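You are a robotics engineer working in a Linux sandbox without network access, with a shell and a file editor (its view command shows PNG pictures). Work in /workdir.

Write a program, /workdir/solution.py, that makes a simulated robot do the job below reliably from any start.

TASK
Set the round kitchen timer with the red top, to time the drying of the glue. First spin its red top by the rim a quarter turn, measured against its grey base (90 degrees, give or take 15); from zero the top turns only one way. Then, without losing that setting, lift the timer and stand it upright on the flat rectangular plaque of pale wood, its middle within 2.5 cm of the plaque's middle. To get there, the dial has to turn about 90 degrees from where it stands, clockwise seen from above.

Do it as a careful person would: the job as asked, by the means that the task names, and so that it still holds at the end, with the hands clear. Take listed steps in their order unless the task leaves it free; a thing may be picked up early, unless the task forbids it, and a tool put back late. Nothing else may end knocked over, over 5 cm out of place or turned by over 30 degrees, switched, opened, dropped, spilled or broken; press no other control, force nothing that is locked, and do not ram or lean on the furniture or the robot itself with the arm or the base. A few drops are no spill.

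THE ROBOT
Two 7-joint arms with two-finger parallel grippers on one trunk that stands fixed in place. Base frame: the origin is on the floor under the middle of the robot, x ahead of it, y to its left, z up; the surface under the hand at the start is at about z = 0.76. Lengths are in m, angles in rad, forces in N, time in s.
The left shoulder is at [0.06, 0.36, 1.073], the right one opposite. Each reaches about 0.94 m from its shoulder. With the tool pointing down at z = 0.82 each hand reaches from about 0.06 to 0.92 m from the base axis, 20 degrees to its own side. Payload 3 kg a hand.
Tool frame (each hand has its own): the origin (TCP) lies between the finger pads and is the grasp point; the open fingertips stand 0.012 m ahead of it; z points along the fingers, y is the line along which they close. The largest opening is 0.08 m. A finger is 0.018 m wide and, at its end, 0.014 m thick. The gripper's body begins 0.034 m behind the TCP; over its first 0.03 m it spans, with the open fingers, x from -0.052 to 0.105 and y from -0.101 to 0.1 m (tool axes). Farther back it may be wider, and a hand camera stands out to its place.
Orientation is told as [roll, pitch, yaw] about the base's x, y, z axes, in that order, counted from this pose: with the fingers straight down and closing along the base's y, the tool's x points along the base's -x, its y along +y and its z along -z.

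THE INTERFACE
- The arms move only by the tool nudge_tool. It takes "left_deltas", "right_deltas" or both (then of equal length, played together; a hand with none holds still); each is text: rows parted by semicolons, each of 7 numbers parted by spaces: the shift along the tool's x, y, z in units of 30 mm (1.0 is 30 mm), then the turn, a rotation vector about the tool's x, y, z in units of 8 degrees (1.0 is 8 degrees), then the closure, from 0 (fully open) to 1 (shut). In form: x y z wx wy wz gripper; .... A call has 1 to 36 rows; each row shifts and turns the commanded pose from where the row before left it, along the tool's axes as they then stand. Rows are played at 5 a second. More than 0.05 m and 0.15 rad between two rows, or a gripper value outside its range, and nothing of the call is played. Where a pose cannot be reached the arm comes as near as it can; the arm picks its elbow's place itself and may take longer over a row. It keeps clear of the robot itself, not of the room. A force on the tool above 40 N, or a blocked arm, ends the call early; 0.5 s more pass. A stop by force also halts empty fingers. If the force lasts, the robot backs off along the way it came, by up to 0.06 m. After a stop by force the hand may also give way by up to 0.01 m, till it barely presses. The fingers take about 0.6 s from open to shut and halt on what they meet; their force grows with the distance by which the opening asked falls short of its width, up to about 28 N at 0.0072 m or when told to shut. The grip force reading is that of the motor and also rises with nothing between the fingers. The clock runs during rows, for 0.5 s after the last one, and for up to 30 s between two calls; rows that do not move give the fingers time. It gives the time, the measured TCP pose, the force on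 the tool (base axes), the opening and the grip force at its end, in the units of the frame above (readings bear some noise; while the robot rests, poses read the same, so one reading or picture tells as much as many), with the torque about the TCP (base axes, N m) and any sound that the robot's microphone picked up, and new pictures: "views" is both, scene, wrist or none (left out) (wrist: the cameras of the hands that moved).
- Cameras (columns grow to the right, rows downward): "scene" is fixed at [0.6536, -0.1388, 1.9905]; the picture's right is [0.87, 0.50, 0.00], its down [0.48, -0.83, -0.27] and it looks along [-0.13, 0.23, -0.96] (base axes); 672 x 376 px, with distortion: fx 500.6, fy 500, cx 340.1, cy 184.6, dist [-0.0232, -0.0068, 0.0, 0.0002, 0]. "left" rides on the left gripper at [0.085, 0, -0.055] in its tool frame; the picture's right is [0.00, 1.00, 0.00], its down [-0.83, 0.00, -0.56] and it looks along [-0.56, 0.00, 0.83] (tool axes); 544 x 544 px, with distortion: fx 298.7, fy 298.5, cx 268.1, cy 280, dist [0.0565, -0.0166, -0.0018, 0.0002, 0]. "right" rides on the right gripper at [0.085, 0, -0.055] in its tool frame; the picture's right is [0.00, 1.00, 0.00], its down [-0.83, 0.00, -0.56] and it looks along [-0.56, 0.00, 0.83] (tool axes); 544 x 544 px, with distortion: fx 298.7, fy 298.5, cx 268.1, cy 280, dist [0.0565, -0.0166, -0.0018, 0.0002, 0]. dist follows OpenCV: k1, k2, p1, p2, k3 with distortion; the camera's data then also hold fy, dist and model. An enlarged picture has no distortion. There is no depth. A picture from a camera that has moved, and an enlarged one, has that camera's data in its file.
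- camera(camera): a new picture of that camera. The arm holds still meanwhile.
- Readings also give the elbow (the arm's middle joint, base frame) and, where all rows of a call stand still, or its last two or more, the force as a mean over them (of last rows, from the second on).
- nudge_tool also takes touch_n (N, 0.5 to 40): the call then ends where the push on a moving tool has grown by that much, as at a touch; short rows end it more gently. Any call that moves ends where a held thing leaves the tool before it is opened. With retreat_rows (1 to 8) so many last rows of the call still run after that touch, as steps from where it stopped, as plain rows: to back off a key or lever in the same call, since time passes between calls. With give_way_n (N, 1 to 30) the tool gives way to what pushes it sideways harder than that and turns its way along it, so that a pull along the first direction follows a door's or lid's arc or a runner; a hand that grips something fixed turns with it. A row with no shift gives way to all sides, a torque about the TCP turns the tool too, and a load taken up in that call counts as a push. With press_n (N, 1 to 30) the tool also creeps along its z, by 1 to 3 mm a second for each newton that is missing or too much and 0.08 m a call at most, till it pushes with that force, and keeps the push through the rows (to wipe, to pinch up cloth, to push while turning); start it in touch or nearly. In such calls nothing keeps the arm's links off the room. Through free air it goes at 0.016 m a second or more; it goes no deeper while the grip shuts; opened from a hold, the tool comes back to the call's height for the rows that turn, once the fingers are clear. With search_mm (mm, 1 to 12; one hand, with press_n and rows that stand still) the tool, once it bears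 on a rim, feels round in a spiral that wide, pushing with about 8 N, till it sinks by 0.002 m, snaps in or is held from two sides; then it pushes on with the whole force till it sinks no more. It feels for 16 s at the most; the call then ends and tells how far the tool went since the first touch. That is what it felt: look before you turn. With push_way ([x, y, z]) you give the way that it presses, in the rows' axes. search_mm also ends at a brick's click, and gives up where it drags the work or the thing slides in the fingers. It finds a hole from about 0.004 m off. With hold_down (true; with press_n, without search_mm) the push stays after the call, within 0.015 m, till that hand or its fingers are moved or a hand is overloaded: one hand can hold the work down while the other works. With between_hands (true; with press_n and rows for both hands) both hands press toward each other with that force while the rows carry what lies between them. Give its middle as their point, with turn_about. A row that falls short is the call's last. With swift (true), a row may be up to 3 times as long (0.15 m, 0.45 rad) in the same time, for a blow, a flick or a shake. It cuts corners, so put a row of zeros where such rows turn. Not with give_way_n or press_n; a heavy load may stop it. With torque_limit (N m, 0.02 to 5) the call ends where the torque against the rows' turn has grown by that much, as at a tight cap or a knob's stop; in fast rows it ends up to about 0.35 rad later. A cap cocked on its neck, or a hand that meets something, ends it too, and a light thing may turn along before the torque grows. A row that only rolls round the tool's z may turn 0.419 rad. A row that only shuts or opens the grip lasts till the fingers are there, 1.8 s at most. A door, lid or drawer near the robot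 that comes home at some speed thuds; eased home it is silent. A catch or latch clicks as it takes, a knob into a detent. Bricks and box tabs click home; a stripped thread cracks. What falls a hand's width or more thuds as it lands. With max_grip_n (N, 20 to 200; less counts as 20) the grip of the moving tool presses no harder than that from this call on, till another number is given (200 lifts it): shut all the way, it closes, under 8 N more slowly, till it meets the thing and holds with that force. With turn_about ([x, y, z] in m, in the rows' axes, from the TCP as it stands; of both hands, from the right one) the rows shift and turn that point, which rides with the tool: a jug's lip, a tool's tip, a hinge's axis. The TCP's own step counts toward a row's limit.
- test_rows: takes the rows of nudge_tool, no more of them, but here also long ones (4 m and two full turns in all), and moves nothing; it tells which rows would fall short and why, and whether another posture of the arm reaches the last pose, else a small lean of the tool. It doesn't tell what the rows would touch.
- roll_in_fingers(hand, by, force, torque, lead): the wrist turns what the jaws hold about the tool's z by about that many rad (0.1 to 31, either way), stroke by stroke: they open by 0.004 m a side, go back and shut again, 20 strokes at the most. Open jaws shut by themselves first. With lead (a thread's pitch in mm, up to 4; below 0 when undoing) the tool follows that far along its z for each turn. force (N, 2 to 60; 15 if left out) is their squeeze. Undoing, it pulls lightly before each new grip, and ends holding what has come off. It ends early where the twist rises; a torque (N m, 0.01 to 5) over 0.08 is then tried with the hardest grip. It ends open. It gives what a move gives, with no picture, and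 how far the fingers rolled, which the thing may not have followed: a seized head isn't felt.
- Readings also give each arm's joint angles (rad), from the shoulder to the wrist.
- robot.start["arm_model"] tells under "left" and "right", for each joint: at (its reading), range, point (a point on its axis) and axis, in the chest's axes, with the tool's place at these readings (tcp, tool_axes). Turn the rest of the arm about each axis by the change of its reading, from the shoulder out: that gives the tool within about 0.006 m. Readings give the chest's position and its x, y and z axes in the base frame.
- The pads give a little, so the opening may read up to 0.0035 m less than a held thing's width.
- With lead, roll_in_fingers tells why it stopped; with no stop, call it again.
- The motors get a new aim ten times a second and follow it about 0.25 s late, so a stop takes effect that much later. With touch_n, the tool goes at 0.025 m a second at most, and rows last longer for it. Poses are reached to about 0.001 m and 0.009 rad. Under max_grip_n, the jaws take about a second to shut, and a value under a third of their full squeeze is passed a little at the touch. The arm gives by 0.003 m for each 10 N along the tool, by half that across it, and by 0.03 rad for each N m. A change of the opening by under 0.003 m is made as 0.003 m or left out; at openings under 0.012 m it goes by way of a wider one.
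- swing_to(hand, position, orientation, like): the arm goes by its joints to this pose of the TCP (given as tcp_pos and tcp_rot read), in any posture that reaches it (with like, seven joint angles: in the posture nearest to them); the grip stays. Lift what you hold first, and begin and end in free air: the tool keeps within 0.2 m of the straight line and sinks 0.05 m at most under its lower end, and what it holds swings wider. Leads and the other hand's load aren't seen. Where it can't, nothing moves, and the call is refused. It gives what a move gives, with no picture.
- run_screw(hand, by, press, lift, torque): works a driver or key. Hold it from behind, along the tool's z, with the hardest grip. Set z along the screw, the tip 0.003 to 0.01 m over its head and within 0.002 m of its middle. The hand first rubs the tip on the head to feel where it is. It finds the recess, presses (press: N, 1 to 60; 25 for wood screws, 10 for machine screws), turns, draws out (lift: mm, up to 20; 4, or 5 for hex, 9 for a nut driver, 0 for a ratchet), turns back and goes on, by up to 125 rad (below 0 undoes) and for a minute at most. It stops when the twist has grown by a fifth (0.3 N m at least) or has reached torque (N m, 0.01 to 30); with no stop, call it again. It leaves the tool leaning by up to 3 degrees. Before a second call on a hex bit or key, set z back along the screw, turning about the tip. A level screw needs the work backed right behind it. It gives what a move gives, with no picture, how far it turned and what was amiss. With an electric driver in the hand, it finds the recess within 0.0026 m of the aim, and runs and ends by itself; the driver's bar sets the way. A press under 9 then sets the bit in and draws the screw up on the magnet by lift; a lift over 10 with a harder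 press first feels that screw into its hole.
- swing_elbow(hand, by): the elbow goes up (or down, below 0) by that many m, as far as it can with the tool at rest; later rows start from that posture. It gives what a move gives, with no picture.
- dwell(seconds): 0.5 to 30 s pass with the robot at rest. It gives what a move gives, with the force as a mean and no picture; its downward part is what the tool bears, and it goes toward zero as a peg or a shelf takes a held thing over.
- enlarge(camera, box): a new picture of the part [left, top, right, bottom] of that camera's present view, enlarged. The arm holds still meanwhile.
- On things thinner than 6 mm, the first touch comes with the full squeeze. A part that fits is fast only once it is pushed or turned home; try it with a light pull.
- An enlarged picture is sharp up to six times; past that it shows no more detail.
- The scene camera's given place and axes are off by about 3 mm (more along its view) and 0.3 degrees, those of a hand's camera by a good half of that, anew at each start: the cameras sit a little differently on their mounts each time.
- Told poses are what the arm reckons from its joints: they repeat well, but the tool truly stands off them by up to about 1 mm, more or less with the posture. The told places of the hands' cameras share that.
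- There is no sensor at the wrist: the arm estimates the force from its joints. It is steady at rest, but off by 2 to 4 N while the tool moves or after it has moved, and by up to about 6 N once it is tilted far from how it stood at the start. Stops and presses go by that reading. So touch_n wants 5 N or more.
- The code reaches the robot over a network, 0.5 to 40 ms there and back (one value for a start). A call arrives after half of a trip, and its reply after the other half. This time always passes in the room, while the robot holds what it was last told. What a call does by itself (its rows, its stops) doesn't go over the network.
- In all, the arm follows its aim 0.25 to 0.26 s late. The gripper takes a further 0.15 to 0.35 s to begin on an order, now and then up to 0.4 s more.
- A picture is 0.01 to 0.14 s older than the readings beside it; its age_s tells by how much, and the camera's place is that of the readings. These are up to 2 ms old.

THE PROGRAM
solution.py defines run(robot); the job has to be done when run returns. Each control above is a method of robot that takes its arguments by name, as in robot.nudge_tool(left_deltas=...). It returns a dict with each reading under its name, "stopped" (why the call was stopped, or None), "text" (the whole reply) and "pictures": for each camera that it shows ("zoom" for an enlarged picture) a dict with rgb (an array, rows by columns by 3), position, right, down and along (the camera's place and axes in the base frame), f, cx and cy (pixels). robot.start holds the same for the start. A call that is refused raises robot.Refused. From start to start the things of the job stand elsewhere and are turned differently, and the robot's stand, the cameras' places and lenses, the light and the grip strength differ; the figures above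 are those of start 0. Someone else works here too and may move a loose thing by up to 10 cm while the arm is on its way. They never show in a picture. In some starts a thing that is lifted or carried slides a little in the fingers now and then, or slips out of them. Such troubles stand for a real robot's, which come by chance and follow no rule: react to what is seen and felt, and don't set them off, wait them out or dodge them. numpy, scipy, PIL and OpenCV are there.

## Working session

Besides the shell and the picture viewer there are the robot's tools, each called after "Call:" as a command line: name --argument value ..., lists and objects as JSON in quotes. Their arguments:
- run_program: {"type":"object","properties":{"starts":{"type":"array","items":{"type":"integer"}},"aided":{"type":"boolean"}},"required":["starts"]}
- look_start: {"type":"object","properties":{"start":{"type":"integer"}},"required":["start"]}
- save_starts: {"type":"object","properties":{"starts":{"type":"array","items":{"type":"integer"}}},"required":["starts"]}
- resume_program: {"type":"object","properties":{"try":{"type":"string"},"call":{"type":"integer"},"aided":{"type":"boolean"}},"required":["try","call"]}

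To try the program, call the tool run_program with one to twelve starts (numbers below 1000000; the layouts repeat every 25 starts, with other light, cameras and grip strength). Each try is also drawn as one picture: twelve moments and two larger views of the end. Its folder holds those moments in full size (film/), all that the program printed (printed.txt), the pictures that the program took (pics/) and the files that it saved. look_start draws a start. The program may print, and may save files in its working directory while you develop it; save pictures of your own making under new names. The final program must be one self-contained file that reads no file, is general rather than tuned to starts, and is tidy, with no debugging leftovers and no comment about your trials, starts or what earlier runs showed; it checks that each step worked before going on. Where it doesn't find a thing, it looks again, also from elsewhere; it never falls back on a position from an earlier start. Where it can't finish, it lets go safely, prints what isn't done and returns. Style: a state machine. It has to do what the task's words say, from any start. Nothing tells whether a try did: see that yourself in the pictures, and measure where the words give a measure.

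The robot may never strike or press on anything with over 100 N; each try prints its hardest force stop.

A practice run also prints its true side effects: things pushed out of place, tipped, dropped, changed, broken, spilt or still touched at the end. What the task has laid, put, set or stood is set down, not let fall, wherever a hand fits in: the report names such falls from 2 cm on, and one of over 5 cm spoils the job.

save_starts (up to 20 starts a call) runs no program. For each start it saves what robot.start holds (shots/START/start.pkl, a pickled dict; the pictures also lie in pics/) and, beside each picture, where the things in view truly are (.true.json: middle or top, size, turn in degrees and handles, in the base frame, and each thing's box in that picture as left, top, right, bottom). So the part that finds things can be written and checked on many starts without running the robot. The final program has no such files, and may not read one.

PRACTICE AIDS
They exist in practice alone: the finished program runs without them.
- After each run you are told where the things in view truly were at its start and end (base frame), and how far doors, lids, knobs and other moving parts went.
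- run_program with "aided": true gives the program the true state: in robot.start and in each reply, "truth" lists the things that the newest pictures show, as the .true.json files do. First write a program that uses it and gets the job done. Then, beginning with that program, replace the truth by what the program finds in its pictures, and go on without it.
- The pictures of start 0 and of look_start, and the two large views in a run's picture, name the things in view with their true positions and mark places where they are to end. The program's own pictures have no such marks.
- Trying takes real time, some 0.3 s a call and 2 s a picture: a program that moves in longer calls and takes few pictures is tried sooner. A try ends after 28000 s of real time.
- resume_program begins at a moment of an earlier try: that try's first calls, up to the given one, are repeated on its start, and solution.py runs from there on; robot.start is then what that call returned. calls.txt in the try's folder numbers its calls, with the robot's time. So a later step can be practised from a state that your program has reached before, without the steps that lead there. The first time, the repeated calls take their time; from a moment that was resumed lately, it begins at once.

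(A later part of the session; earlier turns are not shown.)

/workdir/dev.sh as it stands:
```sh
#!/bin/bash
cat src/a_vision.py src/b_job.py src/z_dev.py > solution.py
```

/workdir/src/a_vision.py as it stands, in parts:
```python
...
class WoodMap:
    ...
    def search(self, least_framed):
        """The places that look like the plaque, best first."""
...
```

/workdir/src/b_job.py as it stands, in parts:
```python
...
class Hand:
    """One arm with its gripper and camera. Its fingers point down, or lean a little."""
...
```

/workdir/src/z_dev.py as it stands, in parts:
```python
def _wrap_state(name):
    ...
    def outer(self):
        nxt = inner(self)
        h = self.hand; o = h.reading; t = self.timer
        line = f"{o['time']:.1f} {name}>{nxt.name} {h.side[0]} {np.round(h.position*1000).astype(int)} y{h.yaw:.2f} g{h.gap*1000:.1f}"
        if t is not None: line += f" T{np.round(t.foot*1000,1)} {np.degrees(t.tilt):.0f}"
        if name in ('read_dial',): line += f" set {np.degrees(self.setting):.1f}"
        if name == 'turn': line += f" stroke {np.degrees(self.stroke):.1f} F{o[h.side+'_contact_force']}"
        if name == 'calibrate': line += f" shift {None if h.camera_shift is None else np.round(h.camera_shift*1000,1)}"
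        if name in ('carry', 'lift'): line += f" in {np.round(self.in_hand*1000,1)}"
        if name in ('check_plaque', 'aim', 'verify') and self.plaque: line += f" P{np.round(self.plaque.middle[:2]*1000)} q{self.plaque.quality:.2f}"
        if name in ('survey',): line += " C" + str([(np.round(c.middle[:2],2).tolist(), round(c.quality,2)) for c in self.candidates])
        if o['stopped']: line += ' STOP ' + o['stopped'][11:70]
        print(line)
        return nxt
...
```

Call:
run_program --starts '[40,41,42]'

```text
start 40: the program ran to its end; ended at 107 s after 106 calls; force stops 0; side effects: none; picture: runs/009_start40/film.png
truly, at the start (base frame, m): dial middle [0.54, 0.098, 0.808], turned to 0.0 degrees (shut 0.0, open 355.0); kitchen timer middle [0.54, 0.098, 0.777], turned -88.0 degrees; wooden plaque middle [0.52, -0.083, 0.764], turned 56.0 degrees; sanding block middle [0.78, -0.18, 0.775], turned 0.0 degrees; glass mixing mat middle [0.713, 0.268, 0.762], turned -90.0 degrees; low spacer block middle [0.713, 0.401, 0.768], turned -97.0 degrees; wooden craft stick middle [0.71, 0.105, 0.761], turned -4.0 degrees; art brush middle [0.92, -0.106, 0.765], turned 0.0 degrees; large wooden heart middle [0.859, 0.04, 0.761], turned -85.0 degrees; art brush middle [0.92, -0.078, 0.765], turned 0.0 degrees; sponge middle [0.95, -0.185, 0.776]; art brush middle [0.92, -0.05, 0.765], turned 0.0 degrees; vintage label card middle [0.77, 0.462, 0.76], turned -91.0 degrees; white daisy middle [0.817, 0.475, 0.769], turned -90.0 degrees; coral ranunculus middle [0.806, 0.505, 0.777], turned -90.0 degrees; sprig of pearl buds middle [0.85, 0.374, 0.765], turned -90.0 degrees
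truly, at the end (base frame, m): dial middle [0.519, -0.08, 0.817], turned to 87.6 degrees (shut 0.0, open 355.0); kitchen timer middle [0.519, -0.08, 0.786], turned -127.0 degrees; wooden plaque middle [0.52, -0.083, 0.764], turned 56.0 degrees; wooden craft stick middle [0.71, 0.105, 0.761], turned -4.0 degrees; sanding block middle [0.78, -0.18, 0.775], turned 0.0 degrees; large wooden heart middle [0.859, 0.04, 0.761], turned -85.0 degrees; glass mixing mat middle [0.713, 0.268, 0.762], turned -90.0 degrees; art brush middle [0.92, -0.078, 0.765], turned 0.0 degrees; art brush middle [0.92, -0.05, 0.765], turned 0.0 degrees; art brush middle [0.92, -0.106, 0.765], turned 0.0 degrees
truly, parts that move: dial turns from 0 (shut) to 355 (open) degrees: 0 at the start, 0 to 90.5 on the way, 87.6 at the end
65.9 760. ] 0
48.4 turn>RELEASE l [580 165 812] y-0.51 g61.2 T[577.1 165.9 760. ] 0 stroke 17.8 F[0.9, -0.2, 19.0]
51.7 release>LOCATE l [578 166 846] y-0.52 g79.9 T[577.1 165.9 760. ] 0
53.6 locate>READ_DIAL l [577 166 855] y-0.52 g79.9 T[579.6 164.1 759.8] 0
53.6 read_dial>DECIDE l [577 166 855] y-0.52 g79.9 T[579.6 164.2 759.8] 0 set 86.0
53.6 decide>GRIP_DIAL l [577 166 855] y-0.52 g79.9 T[579.6 164.2 760. ] 0
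59.5 grip_dial>TURN l [580 165 813] y-0.30 g61.0 T[579.6 164.2 760. ] 0
61.2 turn>RELEASE l [583 163 813] y-0.43 g61.0 T[579.6 164.2 760. ] 0 stroke 7.8 F[-1.3, 0.6, 17.9]
64.3 release>LOCATE l [580 164 846] y-0.43 g79.9 T[579.6 164.2 760. ] 0
66.2 locate>READ_DIAL l [580 164 855] y-0.43 g79.9 T[582.2 162.7 759.8] 0
66.2 read_dial>DECIDE l [580 164 855] y-0.43 g79.9 T[582.2 162.7 759.7] 0 set 86.7
66.2 decide>GRIP_DIAL l [580 164 855] y-0.43 g79.9 T[582.2 162.7 760. ] 0
71.6 grip_dial>TURN l [582 163 813] y-0.30 g61.2 T[582.2 162.7 760. ] 0
73.4 turn>RELEASE l [585 162 813] y-0.42 g61.2 T[582.2 162.7 760. ] 0 stroke 6.9 F[-1.4, -1.1, 17.4]
76.8 release>LOCATE l [582 163 846] y-0.42 g79.9 T[582.2 162.7 760. ] 0
78.6 locate>READ_DIAL l [583 163 855] y-0.42 g79.9 T[584.3 161.3 759.6] 0
78.6 read_dial>DECIDE l [583 163 855] y-0.42 g79.9 T[584.4 161.3 759.6] 0 set 89.8
78.6 decide>GRIP_BODY l [583 163 855] y-0.42 g79.9 T[584.4 161.3 760. ] 0
87.2 grip_body>LIFT l [584 161 794] y-2.18 g61.7 T[584.4 161.3 760. ] 0
88.5 lift>CARRY l [584 161 825] y-2.18 g61.7 T[584.  161.1 790.2] 0 in [ 0.  0. 35.]
90.5 carry>CARRY l [551  39 825] y-2.18 g61.7 T[552.2  39.5 789.2] 0 in [ 0.6  0.7 35.4]
92.5 carry>CARRY l [518 -81 825] y-2.18 g61.7 T[518.6 -81.6 790. ] 0 in [-0.1  0.5 35.4]
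92.5 carry>AIM l [518 -81 825] y-2.18 g61.7 T[518.2 -81.4 789.6] 0 in [-0.1  0.1 35.8]
92.5 aim>SET_DOWN l [518 -81 825] y-2.18 g61.7 T[518.3 -81.4 789.6] 0 P[520. -82.] q0.99
94.9 set_down>RELEASE l [519 -82 804] y-2.18 g61.7 T[519.2 -82.1 767.8] 0 STOP row 8 (left hand): the force on the tool changed by as much
97.8 release>LOCATE l [519 -82 863] y-2.18 g79.7 T[519.2 -82.1 767.8] 0
98.7 locate>READ_DIAL l [519 -82 862] y-2.18 g79.7 T[519.  -81.3 768.9] 0
102.1 read_dial>DECIDE l [519 -81 864] y-0.63 g79.7 T[518.8 -81.3 768.7] 0 set 88.2
102.1 decide>VERIFY l [519 -81 864] y-0.63 g79.7 T[518.8 -81.3 769. ] 0
Done: the dial reads 88 degrees, and the timer stands 1 mm from the middle of the plaque.
107.1 verify>DONE l [531 -65 960] y-2.18 g79.7 T[518.8 -81.3 769. ] 0 P[520. -82.] q0.98

start 41: the program ran to its end; ended at 97 s after 76 calls; force stops 0; side effects: none; picture: runs/009_start41/film.png
truly, at the start (base frame, m): dial middle [0.549, -0.093, 0.808], turned to 0.0 degrees (shut 0.0, open 355.0); kitchen timer middle [0.549, -0.093, 0.777], turned 126.0 degrees; wooden plaque middle [0.441, -0.248, 0.764], turned 54.0 degrees; wooden craft stick middle [0.71, 0.005, 0.761], turned -4.0 degrees; glass mixing mat middle [0.713, 0.168, 0.762], turned -90.0 degrees; low spacer block middle [0.713, 0.301, 0.768], turned -97.0 degrees; sanding block middle [0.78, -0.28, 0.775], turned 0.0 degrees
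truly, at the end (base frame, m): dial middle [0.441, -0.249, 0.817], turned to 86.9 degrees (shut 0.0, open 355.0); kitchen timer middle [0.441, -0.249, 0.786], turned 124.0 degrees; wooden plaque middle [0.441, -0.248, 0.764], turned 54.0 degrees; sanding block middle [0.78, -0.28, 0.775], turned 0.0 degrees; wooden craft stick middle [0.71, 0.005, 0.761], turned -4.0 degrees
truly, parts that move: dial turns from 0 (shut) to 355 (open) degrees: 0 at the start, 0 to 101.8 on the way, 86.9 at the end
 [551 -95 855] y0.27 g79.9 T[549.5 -94.5 758.7] 0
13.9 calibrate>LOCATE r [551 -96 856] y2.27 g79.9 T[548.5 -94.  760. ] 0 shift [ 0.8  0.7 -1.3]
15.0 locate>READ_DIAL r [549 -94 855] y2.27 g79.9 T[548.5 -93.8 759.9] 0
18.3 read_dial>DECIDE r [548 -94 855] y3.78 g79.9 T[548.5 -93.6 759.9] 0 set 0.0
18.3 decide>GRIP_DIAL r [548 -94 855] y3.78 g79.9 T[548.5 -93.6 760. ] 0
26.7 grip_dial>TURN r [548 -94 813] y1.40 g61.0 T[548.5 -93.6 760. ] 0
29.5 turn>RELEASE r [550 -92 812] y-0.40 g61.0 T[548.5 -93.6 760. ] 0 stroke 103.3 F[-3.4, -3.4, 19.2]
32.9 release>LOCATE r [548 -93 846] y-0.40 g79.9 T[548.5 -93.6 760. ] 0
34.7 locate>READ_DIAL r [549 -94 855] y-0.40 g79.9 T[549.5 -92.9 759.9] 0
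41.6 read_dial>DECIDE r [549 -94 855] y3.60 g79.9 T[549.8 -92.7 759.9] 0 set 100.8
41.6 decide>GRIP_DIAL r [549 -94 855] y3.60 g79.9 T[549.8 -92.7 760. ] 0
51.8 grip_dial>TURN r [550 -93 813] y0.42 g61.3 T[549.8 -92.7 760. ] 0
53.5 turn>RELEASE r [551 -93 813] y0.57 g61.3 T[549.8 -92.7 760. ] 0 stroke -8.6 F[-6.4, -3.3, 20.5]
56.9 release>LOCATE r [550 -93 845] y0.57 g79.9 T[549.8 -92.7 760. ] 0
58.7 locate>READ_DIAL r [550 -93 855] y0.57 g79.9 T[550.9 -92.8 760. ] 0
64.4 read_dial>DECIDE r [550 -92 855] y3.79 g79.9 T[550.9 -92.7 760.1] 0 set 89.8
64.4 decide>GRIP_BODY r [550 -92 855] y3.79 g79.9 T[550.9 -92.7 760. ] 0
74.6 grip_body>LIFT r [551 -93 795] y0.96 g61.8 T[550.9 -92.7 760. ] 0
75.9 lift>CARRY r [551 -92 825] y0.96 g61.8 T[550.7 -92.2 790.3] 0 in [ 0.  0. 35.]
77.5 carry>CARRY r [ 496 -171  825] y0.95 g61.8 T[ 494.8 -171.2  790.2] 0 in [ 0.4  0.4 35.2]
79.0 carry>CARRY r [ 441 -250  825] y0.96 g61.8 T[ 440.6 -249.8  790.2] 0 in [ 0.1  0.2 34.8]
79.0 carry>AIM r [ 441 -250  825] y0.96 g61.8 T[ 440.7 -250.2  790.2] 0 in [ 0.4 -0.1 34.8]
79.0 aim>SET_DOWN r [ 441 -250  825] y0.96 g61.8 T[ 440.7 -250.   789.9] 0 P[ 440. -250.] q0.95
81.2 set_down>RELEASE r [ 441 -250  803] y0.96 g61.8 T[ 441.  -250.2  768.3] 0 STOP row 8 (right hand): the force on the tool changed by as muc
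84.1 release>LOCATE r [ 440 -250  864] y0.96 g79.7 T[ 441.  -250.2  768.3] 0
85.0 locate>READ_DIAL r [ 441 -250  864] y0.96 g79.7 T[ 440.7 -249.8  768.9] 0
89.9 read_dial>DECIDE r [ 442 -250  863] y3.63 g79.7 T[ 440.9 -249.7  768.9] 0 set 88.0
89.9 decide>VERIFY r [ 442 -250  863] y3.63 g79.7 T[ 440.9 -249.7  769. ] 0
Done: the dial reads 88 degrees, and the timer stands 1 mm from the middle of the plaque.
96.7 verify>DONE r [ 429 -266  960] y0.91 g79.7 T[ 440.9 -249.7  769. ] 0 P[ 440. -250.] q0.93

start 42: the program ran to its end; ended at 62 s after 60 calls; force stops 0; side effects: none; picture: runs/009_start42/film.png
truly, at the start (base frame, m): dial middle [0.541, 0.092, 0.808], turned to 0.0 degrees (shut 0.0, open 355.0); kitchen timer middle [0.541, 0.092, 0.777], turned -78.0 degrees; wooden plaque middle [0.566, -0.044, 0.764], turned 130.0 degrees; sanding block middle [0.73, -0.23, 0.775], turned 0.0 degrees; low spacer block middle [0.663, 0.351, 0.768], turned -97.0 degrees; glass mixing mat middle [0.663, 0.218, 0.762], turned -90.0 degrees; vintage label card middle [0.72, 0.412, 0.76], turned -91.0 degrees; sprig of pearl buds middle [0.8, 0.324, 0.765], turned -90.0 degrees; white daisy middle [0.767, 0.425, 0.769], turned -90.0 degrees; rolled paper rose middle [0.819, 0.331, 0.768], turned -90.0 degrees; coral ranunculus middle [0.756, 0.455, 0.777], turned -90.0 degrees; peach daisy middle [0.846, 0.304, 0.784], turned -90.0 degrees; wooden craft stick middle [0.66, 0.055, 0.761], turned -4.0 degrees; white rosebud middle [0.846, 0.342, 0.774], turned -90.0 degrees; sponge middle [0.9, -0.235, 0.776]; art brush middle [0.87, -0.156, 0.765], turned 0.0 degrees
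truly, at the end (base frame, m): dial middle [0.566, -0.042, 0.817], turned to 94.4 degrees (shut 0.0, open 355.0); kitchen timer middle [0.566, -0.042, 0.786], turned -84.0 degrees; wooden plaque middle [0.567, -0.045, 0.764], turned 130.0 degrees; wooden craft stick middle [0.66, 0.055, 0.761], turned -4.0 degrees; sanding block middle [0.73, -0.23, 0.775], turned 0.0 degrees; large wooden heart middle [0.809, -0.01, 0.761], turned -85.0 degrees; glass mixing mat middle [0.663, 0.218, 0.762], turned -90.0 degrees; pen cap middle [0.844, 0.11, 0.765], turned 180.0 degrees; art brush middle [0.87, -0.1, 0.765], turned 0.0 degrees; art brush middle [0.87, -0.128, 0.765], turned 0.0 degrees; black fine-liner pen middle [0.843, 0.165, 0.765], turned 180.0 degrees; art brush middle [0.87, -0.156, 0.765], turned 0.0 degrees; tin of gilding wax middle [0.92, 0.05, 0.768], turned -90.0 degrees; low spacer block middle [0.663, 0.351, 0.768], turned -97.0 degrees; sponge middle [0.9, -0.235, 0.776]
truly, parts that move: dial turns from 0 (shut) to 355 (open) degrees: 0 at the start, 0 to 97 on the way, 94.4 at the end
2.7 survey>CHECK_PLAQUE l [ 329  500 1100] y-0.80 g80.2 T[540.7  88.  760. ] 0 C[([0.57, -0.05], 0.94)]
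9.7 check_plaque>LOCATE l [551 -34 958] y-0.67 g80.2 T[540.7  88.  760. ] 0 P[564. -44.] q0.94
11.6 locate>CALIBRATE l [542  89 856] y-0.68 g80.2 T[539.   92.5 763. ] 0
15.4 calibrate>LOCATE l [541  89 856] y-2.68 g80.2 T[540.6  91.1 760. ] 0 shift [-2.1 -0.1  3.2]
16.4 locate>READ_DIAL l [541  90 856] y-2.68 g80.2 T[540.8  91.2 759.9] 0
21.8 read_dial>DECIDE l [541  91 855] y0.20 g80.2 T[540.6  91.2 760.2] 0 set 0.2
21.8 decide>GRIP_DIAL l [541  91 855] y0.20 g80.2 T[540.6  91.2 760. ] 0
27.3 grip_dial>TURN l [541  91 813] y0.39 g60.8 T[540.6  91.2 760. ] 0
30.1 turn>RELEASE l [543  90 813] y-1.41 g60.8 T[540.6  91.2 760. ] 0 stroke 103.1 F[-0.9, 0.4, 20.9]
33.8 release>LOCATE l [541  91 847] y-1.41 g79.8 T[540.6  91.2 760. ] 0
35.6 locate>READ_DIAL l [541  92 855] y-1.41 g79.8 T[542.7  89.1 760. ] 0
38.8 read_dial>DECIDE l [542  89 856] y0.05 g79.8 T[542.6  89.1 760.2] 0 set 96.0
38.8 decide>GRIP_BODY l [542  89 856] y0.05 g79.8 T[542.6  89.1 760. ] 0
45.7 grip_body>LIFT l [543  89 796] y-0.88 g61.6 T[542.6  89.1 760. ] 0
46.8 lift>CARRY l [542  89 824] y-0.88 g61.6 T[542.1  89.2 789.5] 0 in [ 0.  0. 35.]
48.2 carry>CARRY l [553  23 826] y-0.88 g61.6 T[552.4  21.5 790.1] 0 in [-0.3 -1.2 35.8]
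49.6 carry>CARRY l [566 -43 826] y-0.88 g61.6 T[564.4 -43.9 789.9] 0 in [ 0.1 -1.4 36. ]
49.6 carry>AIM l [566 -43 826] y-0.88 g61.6 T[564.9 -44.4 789.9] 0 in [-0.6 -1.3 36. ]
49.6 aim>SET_DOWN l [566 -43 826] y-0.88 g61.6 T[565.1 -44.3 789.9] 0 P[564. -44.] q0.98
51.9 set_down>RELEASE l [567 -43 805] y-0.88 g61.6 T[566.3 -44.5 768.9] 0 STOP row 8 (left hand): the force on the tool changed by as much
54.8 release>LOCATE l [566 -43 864] y-0.88 g79.8 T[566.3 -44.5 768.9] 0
55.7 locate>READ_DIAL l [566 -45 863] y-0.88 g79.8 T[565.5 -43.2 769.1] 0
58.3 read_dial>DECIDE l [565 -44 865] y0.13 g79.8 T[565.4 -43.  769.1] 0 set 94.8
58.3 decide>VERIFY l [565 -44 865] y0.13 g79.8 T[565.4 -43.  769. ] 0
Done: the dial reads 95 degrees, and the timer stands 2 mm from the middle of the plaque.
62.4 verify>DONE l [553 -28 961] y-0.87 g79.8 T[565.4 -43.  769. ] 0 P[564. -44.] q0.97
```

View /workdir/runs/009_start40/film.png

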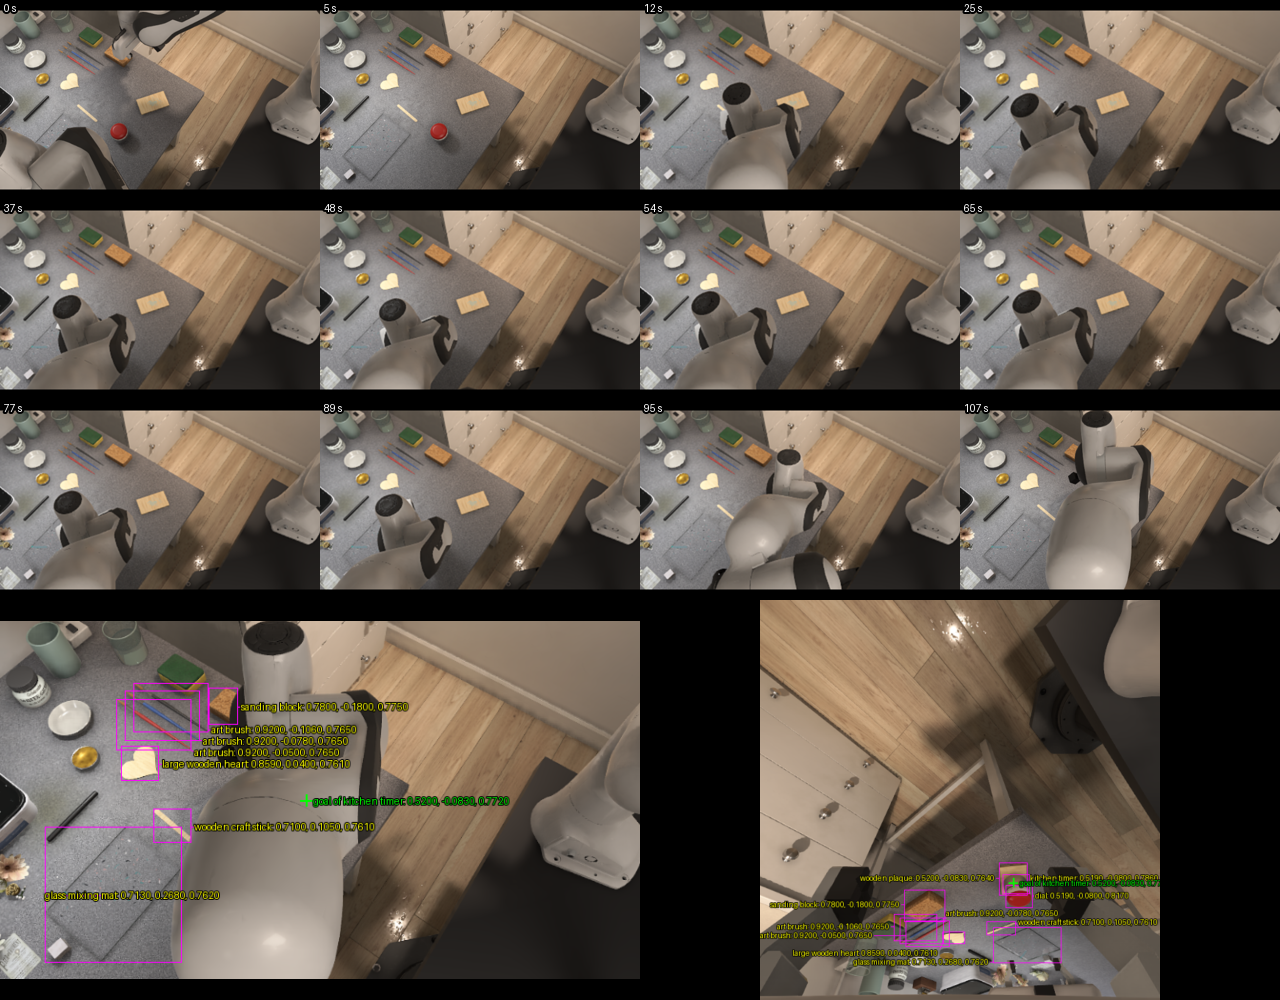

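```bash
cd /workdir && head -14 runs/009_start40/printed.txt; head -14 runs/009_start41/printed.txt; sed -n 20,45p runs/009_start42/calls.txt
```

```text
2.2 survey>CHECK_PLAQUE l [ 329  499 1100] y-0.80 g79.9 T[535.7 104.3 760. ] 0 C[([0.51, -0.08], 0.86)]
9.6 check_plaque>LOCATE l [502 -61 961] y-0.76 g79.9 T[535.7 104.3 760. ] 0 P[518. -82.] q0.96
11.6 locate>LOCATE l [535 105 855] y-0.76 g79.9 T[567.7 155.5 757.7] 0
13.8 locate>LOCATE l [568 156 852] y-0.76 g79.9 T[575.3 171.1 757.8] 0
14.8 locate>CALIBRATE l [575 170 854] y-0.76 g79.9 T[575.2 171.3 757.6] 0
18.7 calibrate>LOCATE l [576 170 854] y-2.76 g79.9 T[574.9 170.2 760. ] 0 shift [-0.5 -1.  -2.1]
19.7 locate>READ_DIAL l [575 170 854] y-2.76 g79.9 T[575.  169.8 759.9] 0
24.9 read_dial>DECIDE l [574 170 854] y0.06 g79.9 T[574.5 170.2 759.7] 0 set 0.0
24.9 decide>GRIP_DIAL l [574 170 854] y0.06 g79.9 T[574.5 170.2 760. ] 0
30.6 grip_dial>TURN l [574 170 813] y0.55 g60.7 T[574.5 170.2 760. ] 0
33.5 turn>RELEASE l [577 168 812] y-1.26 g61.0 T[574.5 170.2 760. ] 0 stroke 103.3 F[3.1, -1.9, 21.2]
36.9 release>LOCATE l [574 170 844] y-1.26 g79.9 T[574.5 170.2 760. ] 0
38.8 locate>READ_DIAL l [574 170 855] y-1.26 g79.9 T[577.4 166.  759.8] 0
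41.6 read_dial>DECIDE l [579 166 855] y-0.10 g79.9 T[577.1 165.9 759.4] 0 set 77.0
3.4 survey>CHECK_PLAQUE l [ 330  500 1100] y-0.80 g79.9 T[550.7 -95.4 760. ] 0 C[([0.44, -0.25], 0.91)]
8.0 check_plaque>LOCATE r [ 424 -257  960] y0.27 g79.9 T[550.7 -95.4 760. ] 0 P[ 440. -250.] q0.94
10.1 locate>CALIBRATE r [551 -95 855] y0.27 g79.9 T[549.5 -94.5 758.7] 0
13.9 calibrate>LOCATE r [551 -96 856] y2.27 g79.9 T[548.5 -94.  760. ] 0 shift [ 0.8  0.7 -1.3]
15.0 locate>READ_DIAL r [549 -94 855] y2.27 g79.9 T[548.5 -93.8 759.9] 0
18.3 read_dial>DECIDE r [548 -94 855] y3.78 g79.9 T[548.5 -93.6 759.9] 0 set 0.0
18.3 decide>GRIP_DIAL r [548 -94 855] y3.78 g79.9 T[548.5 -93.6 760. ] 0
26.7 grip_dial>TURN r [548 -94 813] y1.40 g61.0 T[548.5 -93.6 760. ] 0
29.5 turn>RELEASE r [550 -92 812] y-0.40 g61.0 T[548.5 -93.6 760. ] 0 stroke 103.3 F[-3.4, -3.4, 19.2]
32.9 release>LOCATE r [548 -93 846] y-0.40 g79.9 T[548.5 -93.6 760. ] 0
34.7 locate>READ_DIAL r [549 -94 855] y-0.40 g79.9 T[549.5 -92.9 759.9] 0
41.6 read_dial>DECIDE r [549 -94 855] y3.60 g79.9 T[549.8 -92.7 759.9] 0 set 100.8
41.6 decide>GRIP_DIAL r [549 -94 855] y3.60 g79.9 T[549.8 -92.7 760. ] 0
51.8 grip_dial>TURN r [550 -93 813] y0.42 g61.3 T[549.8 -92.7 760. ] 0
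20 23.1 s nudge_tool
21 25.5 s nudge_tool
22 25.5 s camera
23 27.3 s nudge_tool
24 30.1 s nudge_tool
25 32.4 s nudge_tool
26 33.8 s nudge_tool
27 34.7 s nudge_tool
28 35.6 s nudge_tool
29 35.7 s camera
30 35.7 s enlarge
31 35.8 s camera
32 35.8 s enlarge
33 38.8 s nudge_tool
34 38.8 s camera
35 38.8 s enlarge
36 41.0 s nudge_tool
37 44.1 s nudge_tool
38 44.2 s camera
39 45.7 s nudge_tool
40 46.8 s nudge_tool
41 46.9 s camera
42 48.2 s nudge_tool
43 48.3 s camera
44 49.6 s nudge_tool
45 49.6 s camera
```

```bash
cd /workdir && cat >> src/z_dev.py <<'E'


_play = Hand.play
def _logged_play(self, rows, **options):
    r = _play(self, rows, **options)
    if VERBOSE:
        o = self.reading
        print(f"    {o['time']:.1f} n{len(rows)} {options} {np.round(self.position*1000,1)} rot{o[self.side+'_tcp_rot']} F{o[self.side+'_contact_force']} g{self.gap*1000:.1f} {o[self.side+'_gripper_force']}", o['text'].split('\n')[-1][:200] if not o['text'].split('\n')[-1].startswith('chest') else '')
    return r
Hand.play = _logged_play
VERBOSE = True
E
./dev.sh
```

```text
(no output)
```

Call:
run_program --starts '[43]'

```text
start 43: the program ran to its end; ended at 93 s after 80 calls; force stops 0; side effects: none; picture: runs/010_start43/film.png
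truly, at the start (base frame, m): dial middle [0.653, -0.021, 0.808], turned to 0.0 degrees (shut 0.0, open 355.0); kitchen timer middle [0.653, -0.021, 0.777], turned 104.0 degrees; wooden plaque middle [0.604, -0.239, 0.764], turned 16.0 degrees; glass mixing mat middle [0.763, 0.168, 0.762], turned -90.0 degrees; low spacer block middle [0.763, 0.301, 0.768], turned -97.0 degrees; sanding block middle [0.83, -0.28, 0.775], turned 0.0 degrees; wooden craft stick middle [0.76, 0.005, 0.761], turned -4.0 degrees; vintage label card middle [0.82, 0.361, 0.76], turned -91.0 degrees
truly, at the end (base frame, m): dial middle [0.604, -0.241, 0.817], turned to 92.8 degrees (shut 0.0, open 355.0); kitchen timer middle [0.604, -0.241, 0.786], turned 98.0 degrees; wooden plaque middle [0.604, -0.239, 0.764], turned 16.0 degrees; sanding block middle [0.83, -0.28, 0.775], turned 0.0 degrees; wooden craft stick middle [0.76, 0.005, 0.761], turned -4.0 degrees; large wooden heart middle [0.909, -0.06, 0.761], turned -85.0 degrees; art brush middle [0.97, -0.206, 0.765], turned 0.0 degrees
truly, parts that move: dial turns from 0 (shut) to 355 (open) degrees: 0 at the start, 0 to 97.1 on the way, 92.8 at the end
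F[0.1, 1.2, 1.0] g79.8 0.0 
    66.9 n8 {'touch_n': 8} [617.3 -95.9 794.8] rot[0.005, 0.0, 0.263] F[-0.6, 0.1, 1.2] g79.8 0.1 
    69.4 n3 {} [617.3 -96.  794.8] rot[0.005, 0.0, 0.263] F[-1.4, -0.2, 2.1] g61.4 31.2 
69.4 grip_body>LIFT r [617 -96 795] y0.26 g61.4 T[617.5 -95.7 760. ] 0
    70.8 n4 {} [617.  -95.2 824.7] rot[-0.004, -0.002, 0.264] F[-0.3, 0.8, -0.9] g61.4 31.0 
70.8 lift>CARRY r [617 -95 825] y0.26 g61.4 T[617.1 -95.3 789.7] 0 in [ 0.  0. 35.]
    72.2 n4 {} [ 609.4 -168.   825.5] rot[-0.002, 0.005, 0.263] F[0.5, -0.3, -2.3] g61.4 31.2 
72.2 carry>CARRY r [ 609 -168  826] y0.26 g61.4 T[ 609.4 -167.3  790.1] 0 in [-0.3  0.8 35.4]
    73.5 n4 {} [ 602.2 -240.9  824.7] rot[0.0, -0.003, 0.264] F[-0.9, -0.4, -0.2] g61.4 30.7 
73.5 carry>CARRY r [ 602 -241  825] y0.26 g61.4 T[ 602.3 -240.1  789.6] 0 in [-0.2  0.8 35.1]
73.5 carry>AIM r [ 602 -241  825] y0.26 g61.4 T[ 601.6 -240.1  789.7] 0 in [ 0.4  0.9 35. ]
73.5 aim>SET_DOWN r [ 602 -241  825] y0.26 g61.4 T[ 601.5 -240.   789.8] 0 P[ 602. -240.] q0.99
    75.9 n11 {'touch_n': 6} [ 603.  -240.6  803.9] rot[0.002, -0.005, 0.265] F[0.3, -0.4, 1.1] g61.4 30.8 stopped in row 8 (right hand): the force on the tool changed by as much as was asked; the commanded pose now lies on the row's line, as far along as the tool got
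75.9 set_down>RELEASE r [ 603 -241  804] y0.27 g61.4 T[ 602.4 -239.6  769. ] 0 STOP row 8 (right hand): the force on the tool changed by as muc
    77.4 n3 {} [ 603.  -240.6  803.9] rot[0.002, -0.005, 0.265] F[0.4, -0.3, 1.1] g80.1 0.0 
    79.0 n5 {} [ 602.4 -240.7  863.9] rot[0.002, -0.005, 0.265] F[0.0, -1.3, 1.8] g80.1 0.1 
79.0 release>LOCATE r [ 602 -241  864] y0.27 g80.1 T[ 602.4 -239.6  769. ] 0
    79.9 n2 {} [ 602.3 -240.   863.7] rot[-0.002, 0.004, 0.265] F[0.5, -0.7, 1.5] g80.1 0.1 
79.9 locate>READ_DIAL r [ 602 -240  864] y0.27 g80.1 T[ 602.4 -240.5  769.1] 0
    85.5 n24 {} [ 602.3 -239.7  863.6] rot[0.0, 0.004, -2.965] F[0.2, -0.6, 0.1] g80.1 0.0 
85.5 read_dial>DECIDE r [ 602 -240  864] y3.32 g80.1 T[ 602.8 -240.6  769.1] 0 set 93.5
85.5 decide>VERIFY r [ 602 -240  864] y3.32 g80.1 T[ 602.8 -240.6  769. ] 0
    87.4 n6 {} [ 602.6 -240.5  960.3] rot[0.0, 0.004, -2.967] F[-1.5, 0.1, 0.8] g80.1 0.1 
    92.7 n24 {} [ 583.2 -245.7  960. ] rot[0.007, 0.003, 0.263] F[0.3, 0.2, 1.2] g80.1 0.2 
Done: the dial reads 94 degrees, and the timer stands 1 mm from the middle of the plaque.
92.7 verify>DONE r [ 583 -246  960] y0.26 g80.1 T[ 602.8 -240.6  769. ] 0 P[ 602. -240.] q1.00
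```

```bash
cd /workdir && grep -B6 -A8 'turn>' runs/010_start43/printed.txt | cut -c1-330 | head -50
```

```text
35.9 decide>GRIP_DIAL r [615 -97 855] y3.39 g80.1 T[614.5 -97.4 760. ] 0
    40.0 n17 {} [614.5 -96.7 855.5] rot[0.0, -0.003, 1.344] F[-0.5, -1.2, 1.1] g80.1 0.1 
    42.4 n6 {'touch_n': 8} [614.  -97.6 812.7] rot[0.0, -0.003, 1.346] F[-0.6, -0.3, 2.8] g80.1 0.1 
    44.0 n3 {} [613.9 -97.6 812.7] rot[-0.002, -0.003, 1.338] F[-1.0, -0.8, 2.9] g60.8 30.7 
44.0 grip_dial>TURN r [614 -98 813] y1.34 g60.8 T[614.5 -97.4 760. ] 0
    46.9 n11 {'press_n': 20.0} [617.4 -95.4 812.7] rot[-0.002, -0.01, -0.459] F[1.9, -1.0, 21.0] g60.8 31.2 
46.9 turn>RELEASE r [617 -95 813] y-0.46 g60.8 T[614.5 -97.4 760. ] 0 stroke 103.1 F[1.9, -1.0, 21.0]
    48.7 n3 {} [617.7 -95.6 812.7] rot[-0.002, -0.01, -0.458] F[-0.4, -0.8, 1.4] g79.8 0.0 
    50.0 n4 {} [614.  -97.7 844.4] rot[0.002, -0.004, -0.457] F[-0.9, -1.0, -0.1] g79.8 0.0 
50.0 release>LOCATE r [614 -98 844] y-0.46 g79.8 T[614.5 -97.4 760. ] 0
    51.0 n2 {} [614.  -97.9 854.6] rot[0.002, -0.004, -0.457] F[0.4, -0.3, 2.3] g79.8 0.0 
    51.9 n2 {} [614.8 -97.1 854.4] rot[-0.002, 0.009, -0.457] F[-0.6, -0.2, 1.8] g79.8 0.1 
51.9 locate>READ_DIAL r [615 -97 854] y-0.46 g79.8 T[617.4 -95.6 759.9] 0
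    58.5 n29 {} [617.8 -95.8 854.4] rot[0.0, 0.002, -3.058] F[-0.6, -0.2, 1.2] g79.8 0.1 
58.5 read_dial>DECIDE r [618 -96 854] y3.23 g79.8 T[617.5 -95.7 760.1] 0 set 96.2
```

```bash
cd /workdir && sed -i 's/^        print(line)$/        log(line)/; s/^        print(f"    {o/        log(f"    {o/' src/z_dev.py && cat >> src/z_dev.py <<'E'


def log(*parts):
    with open('log.txt', 'a') as f:
        print(*parts, file=f)
E
cat > seq.py <<'E'
import sys,glob,re
for d in sorted(glob.glob(f'runs/{sys.argv[1]}*')):
    try:L=[l for l in open(d+'/log.txt') if not l.startswith(' ')]
    except FileNotFoundError:print(d,'no log');continue
    out=[]
    for l in L:
        n=l.split()[1].split('>')[0]
        k={'survey':'SV','search':'SEARCH','check_plaque':'cp','locate':'l','calibrate':'c','read_dial':'r','decide':'','grip_dial':'gd','turn':'t','release':'o','grip_body':'GB','lift':'L','carry':'>','aim':'a','set_down':'d','verify':'v','give_up':'GIVEUP'}[n]
        if n=='read_dial':k+=re.search(r'set (\S+)',l).group(1).split('.')[0] if 'DECIDE' in l else '?'
        if n=='turn':k+=re.search(r'stroke (\S+)',l).group(1).split('.')[0]
        if 'STOP' in l and n not in('set_down',):k+='!'
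        if k:out.append(k)
    print(d[5:],' '.join(out))
E
./dev.sh
```

```text
(no output)
```

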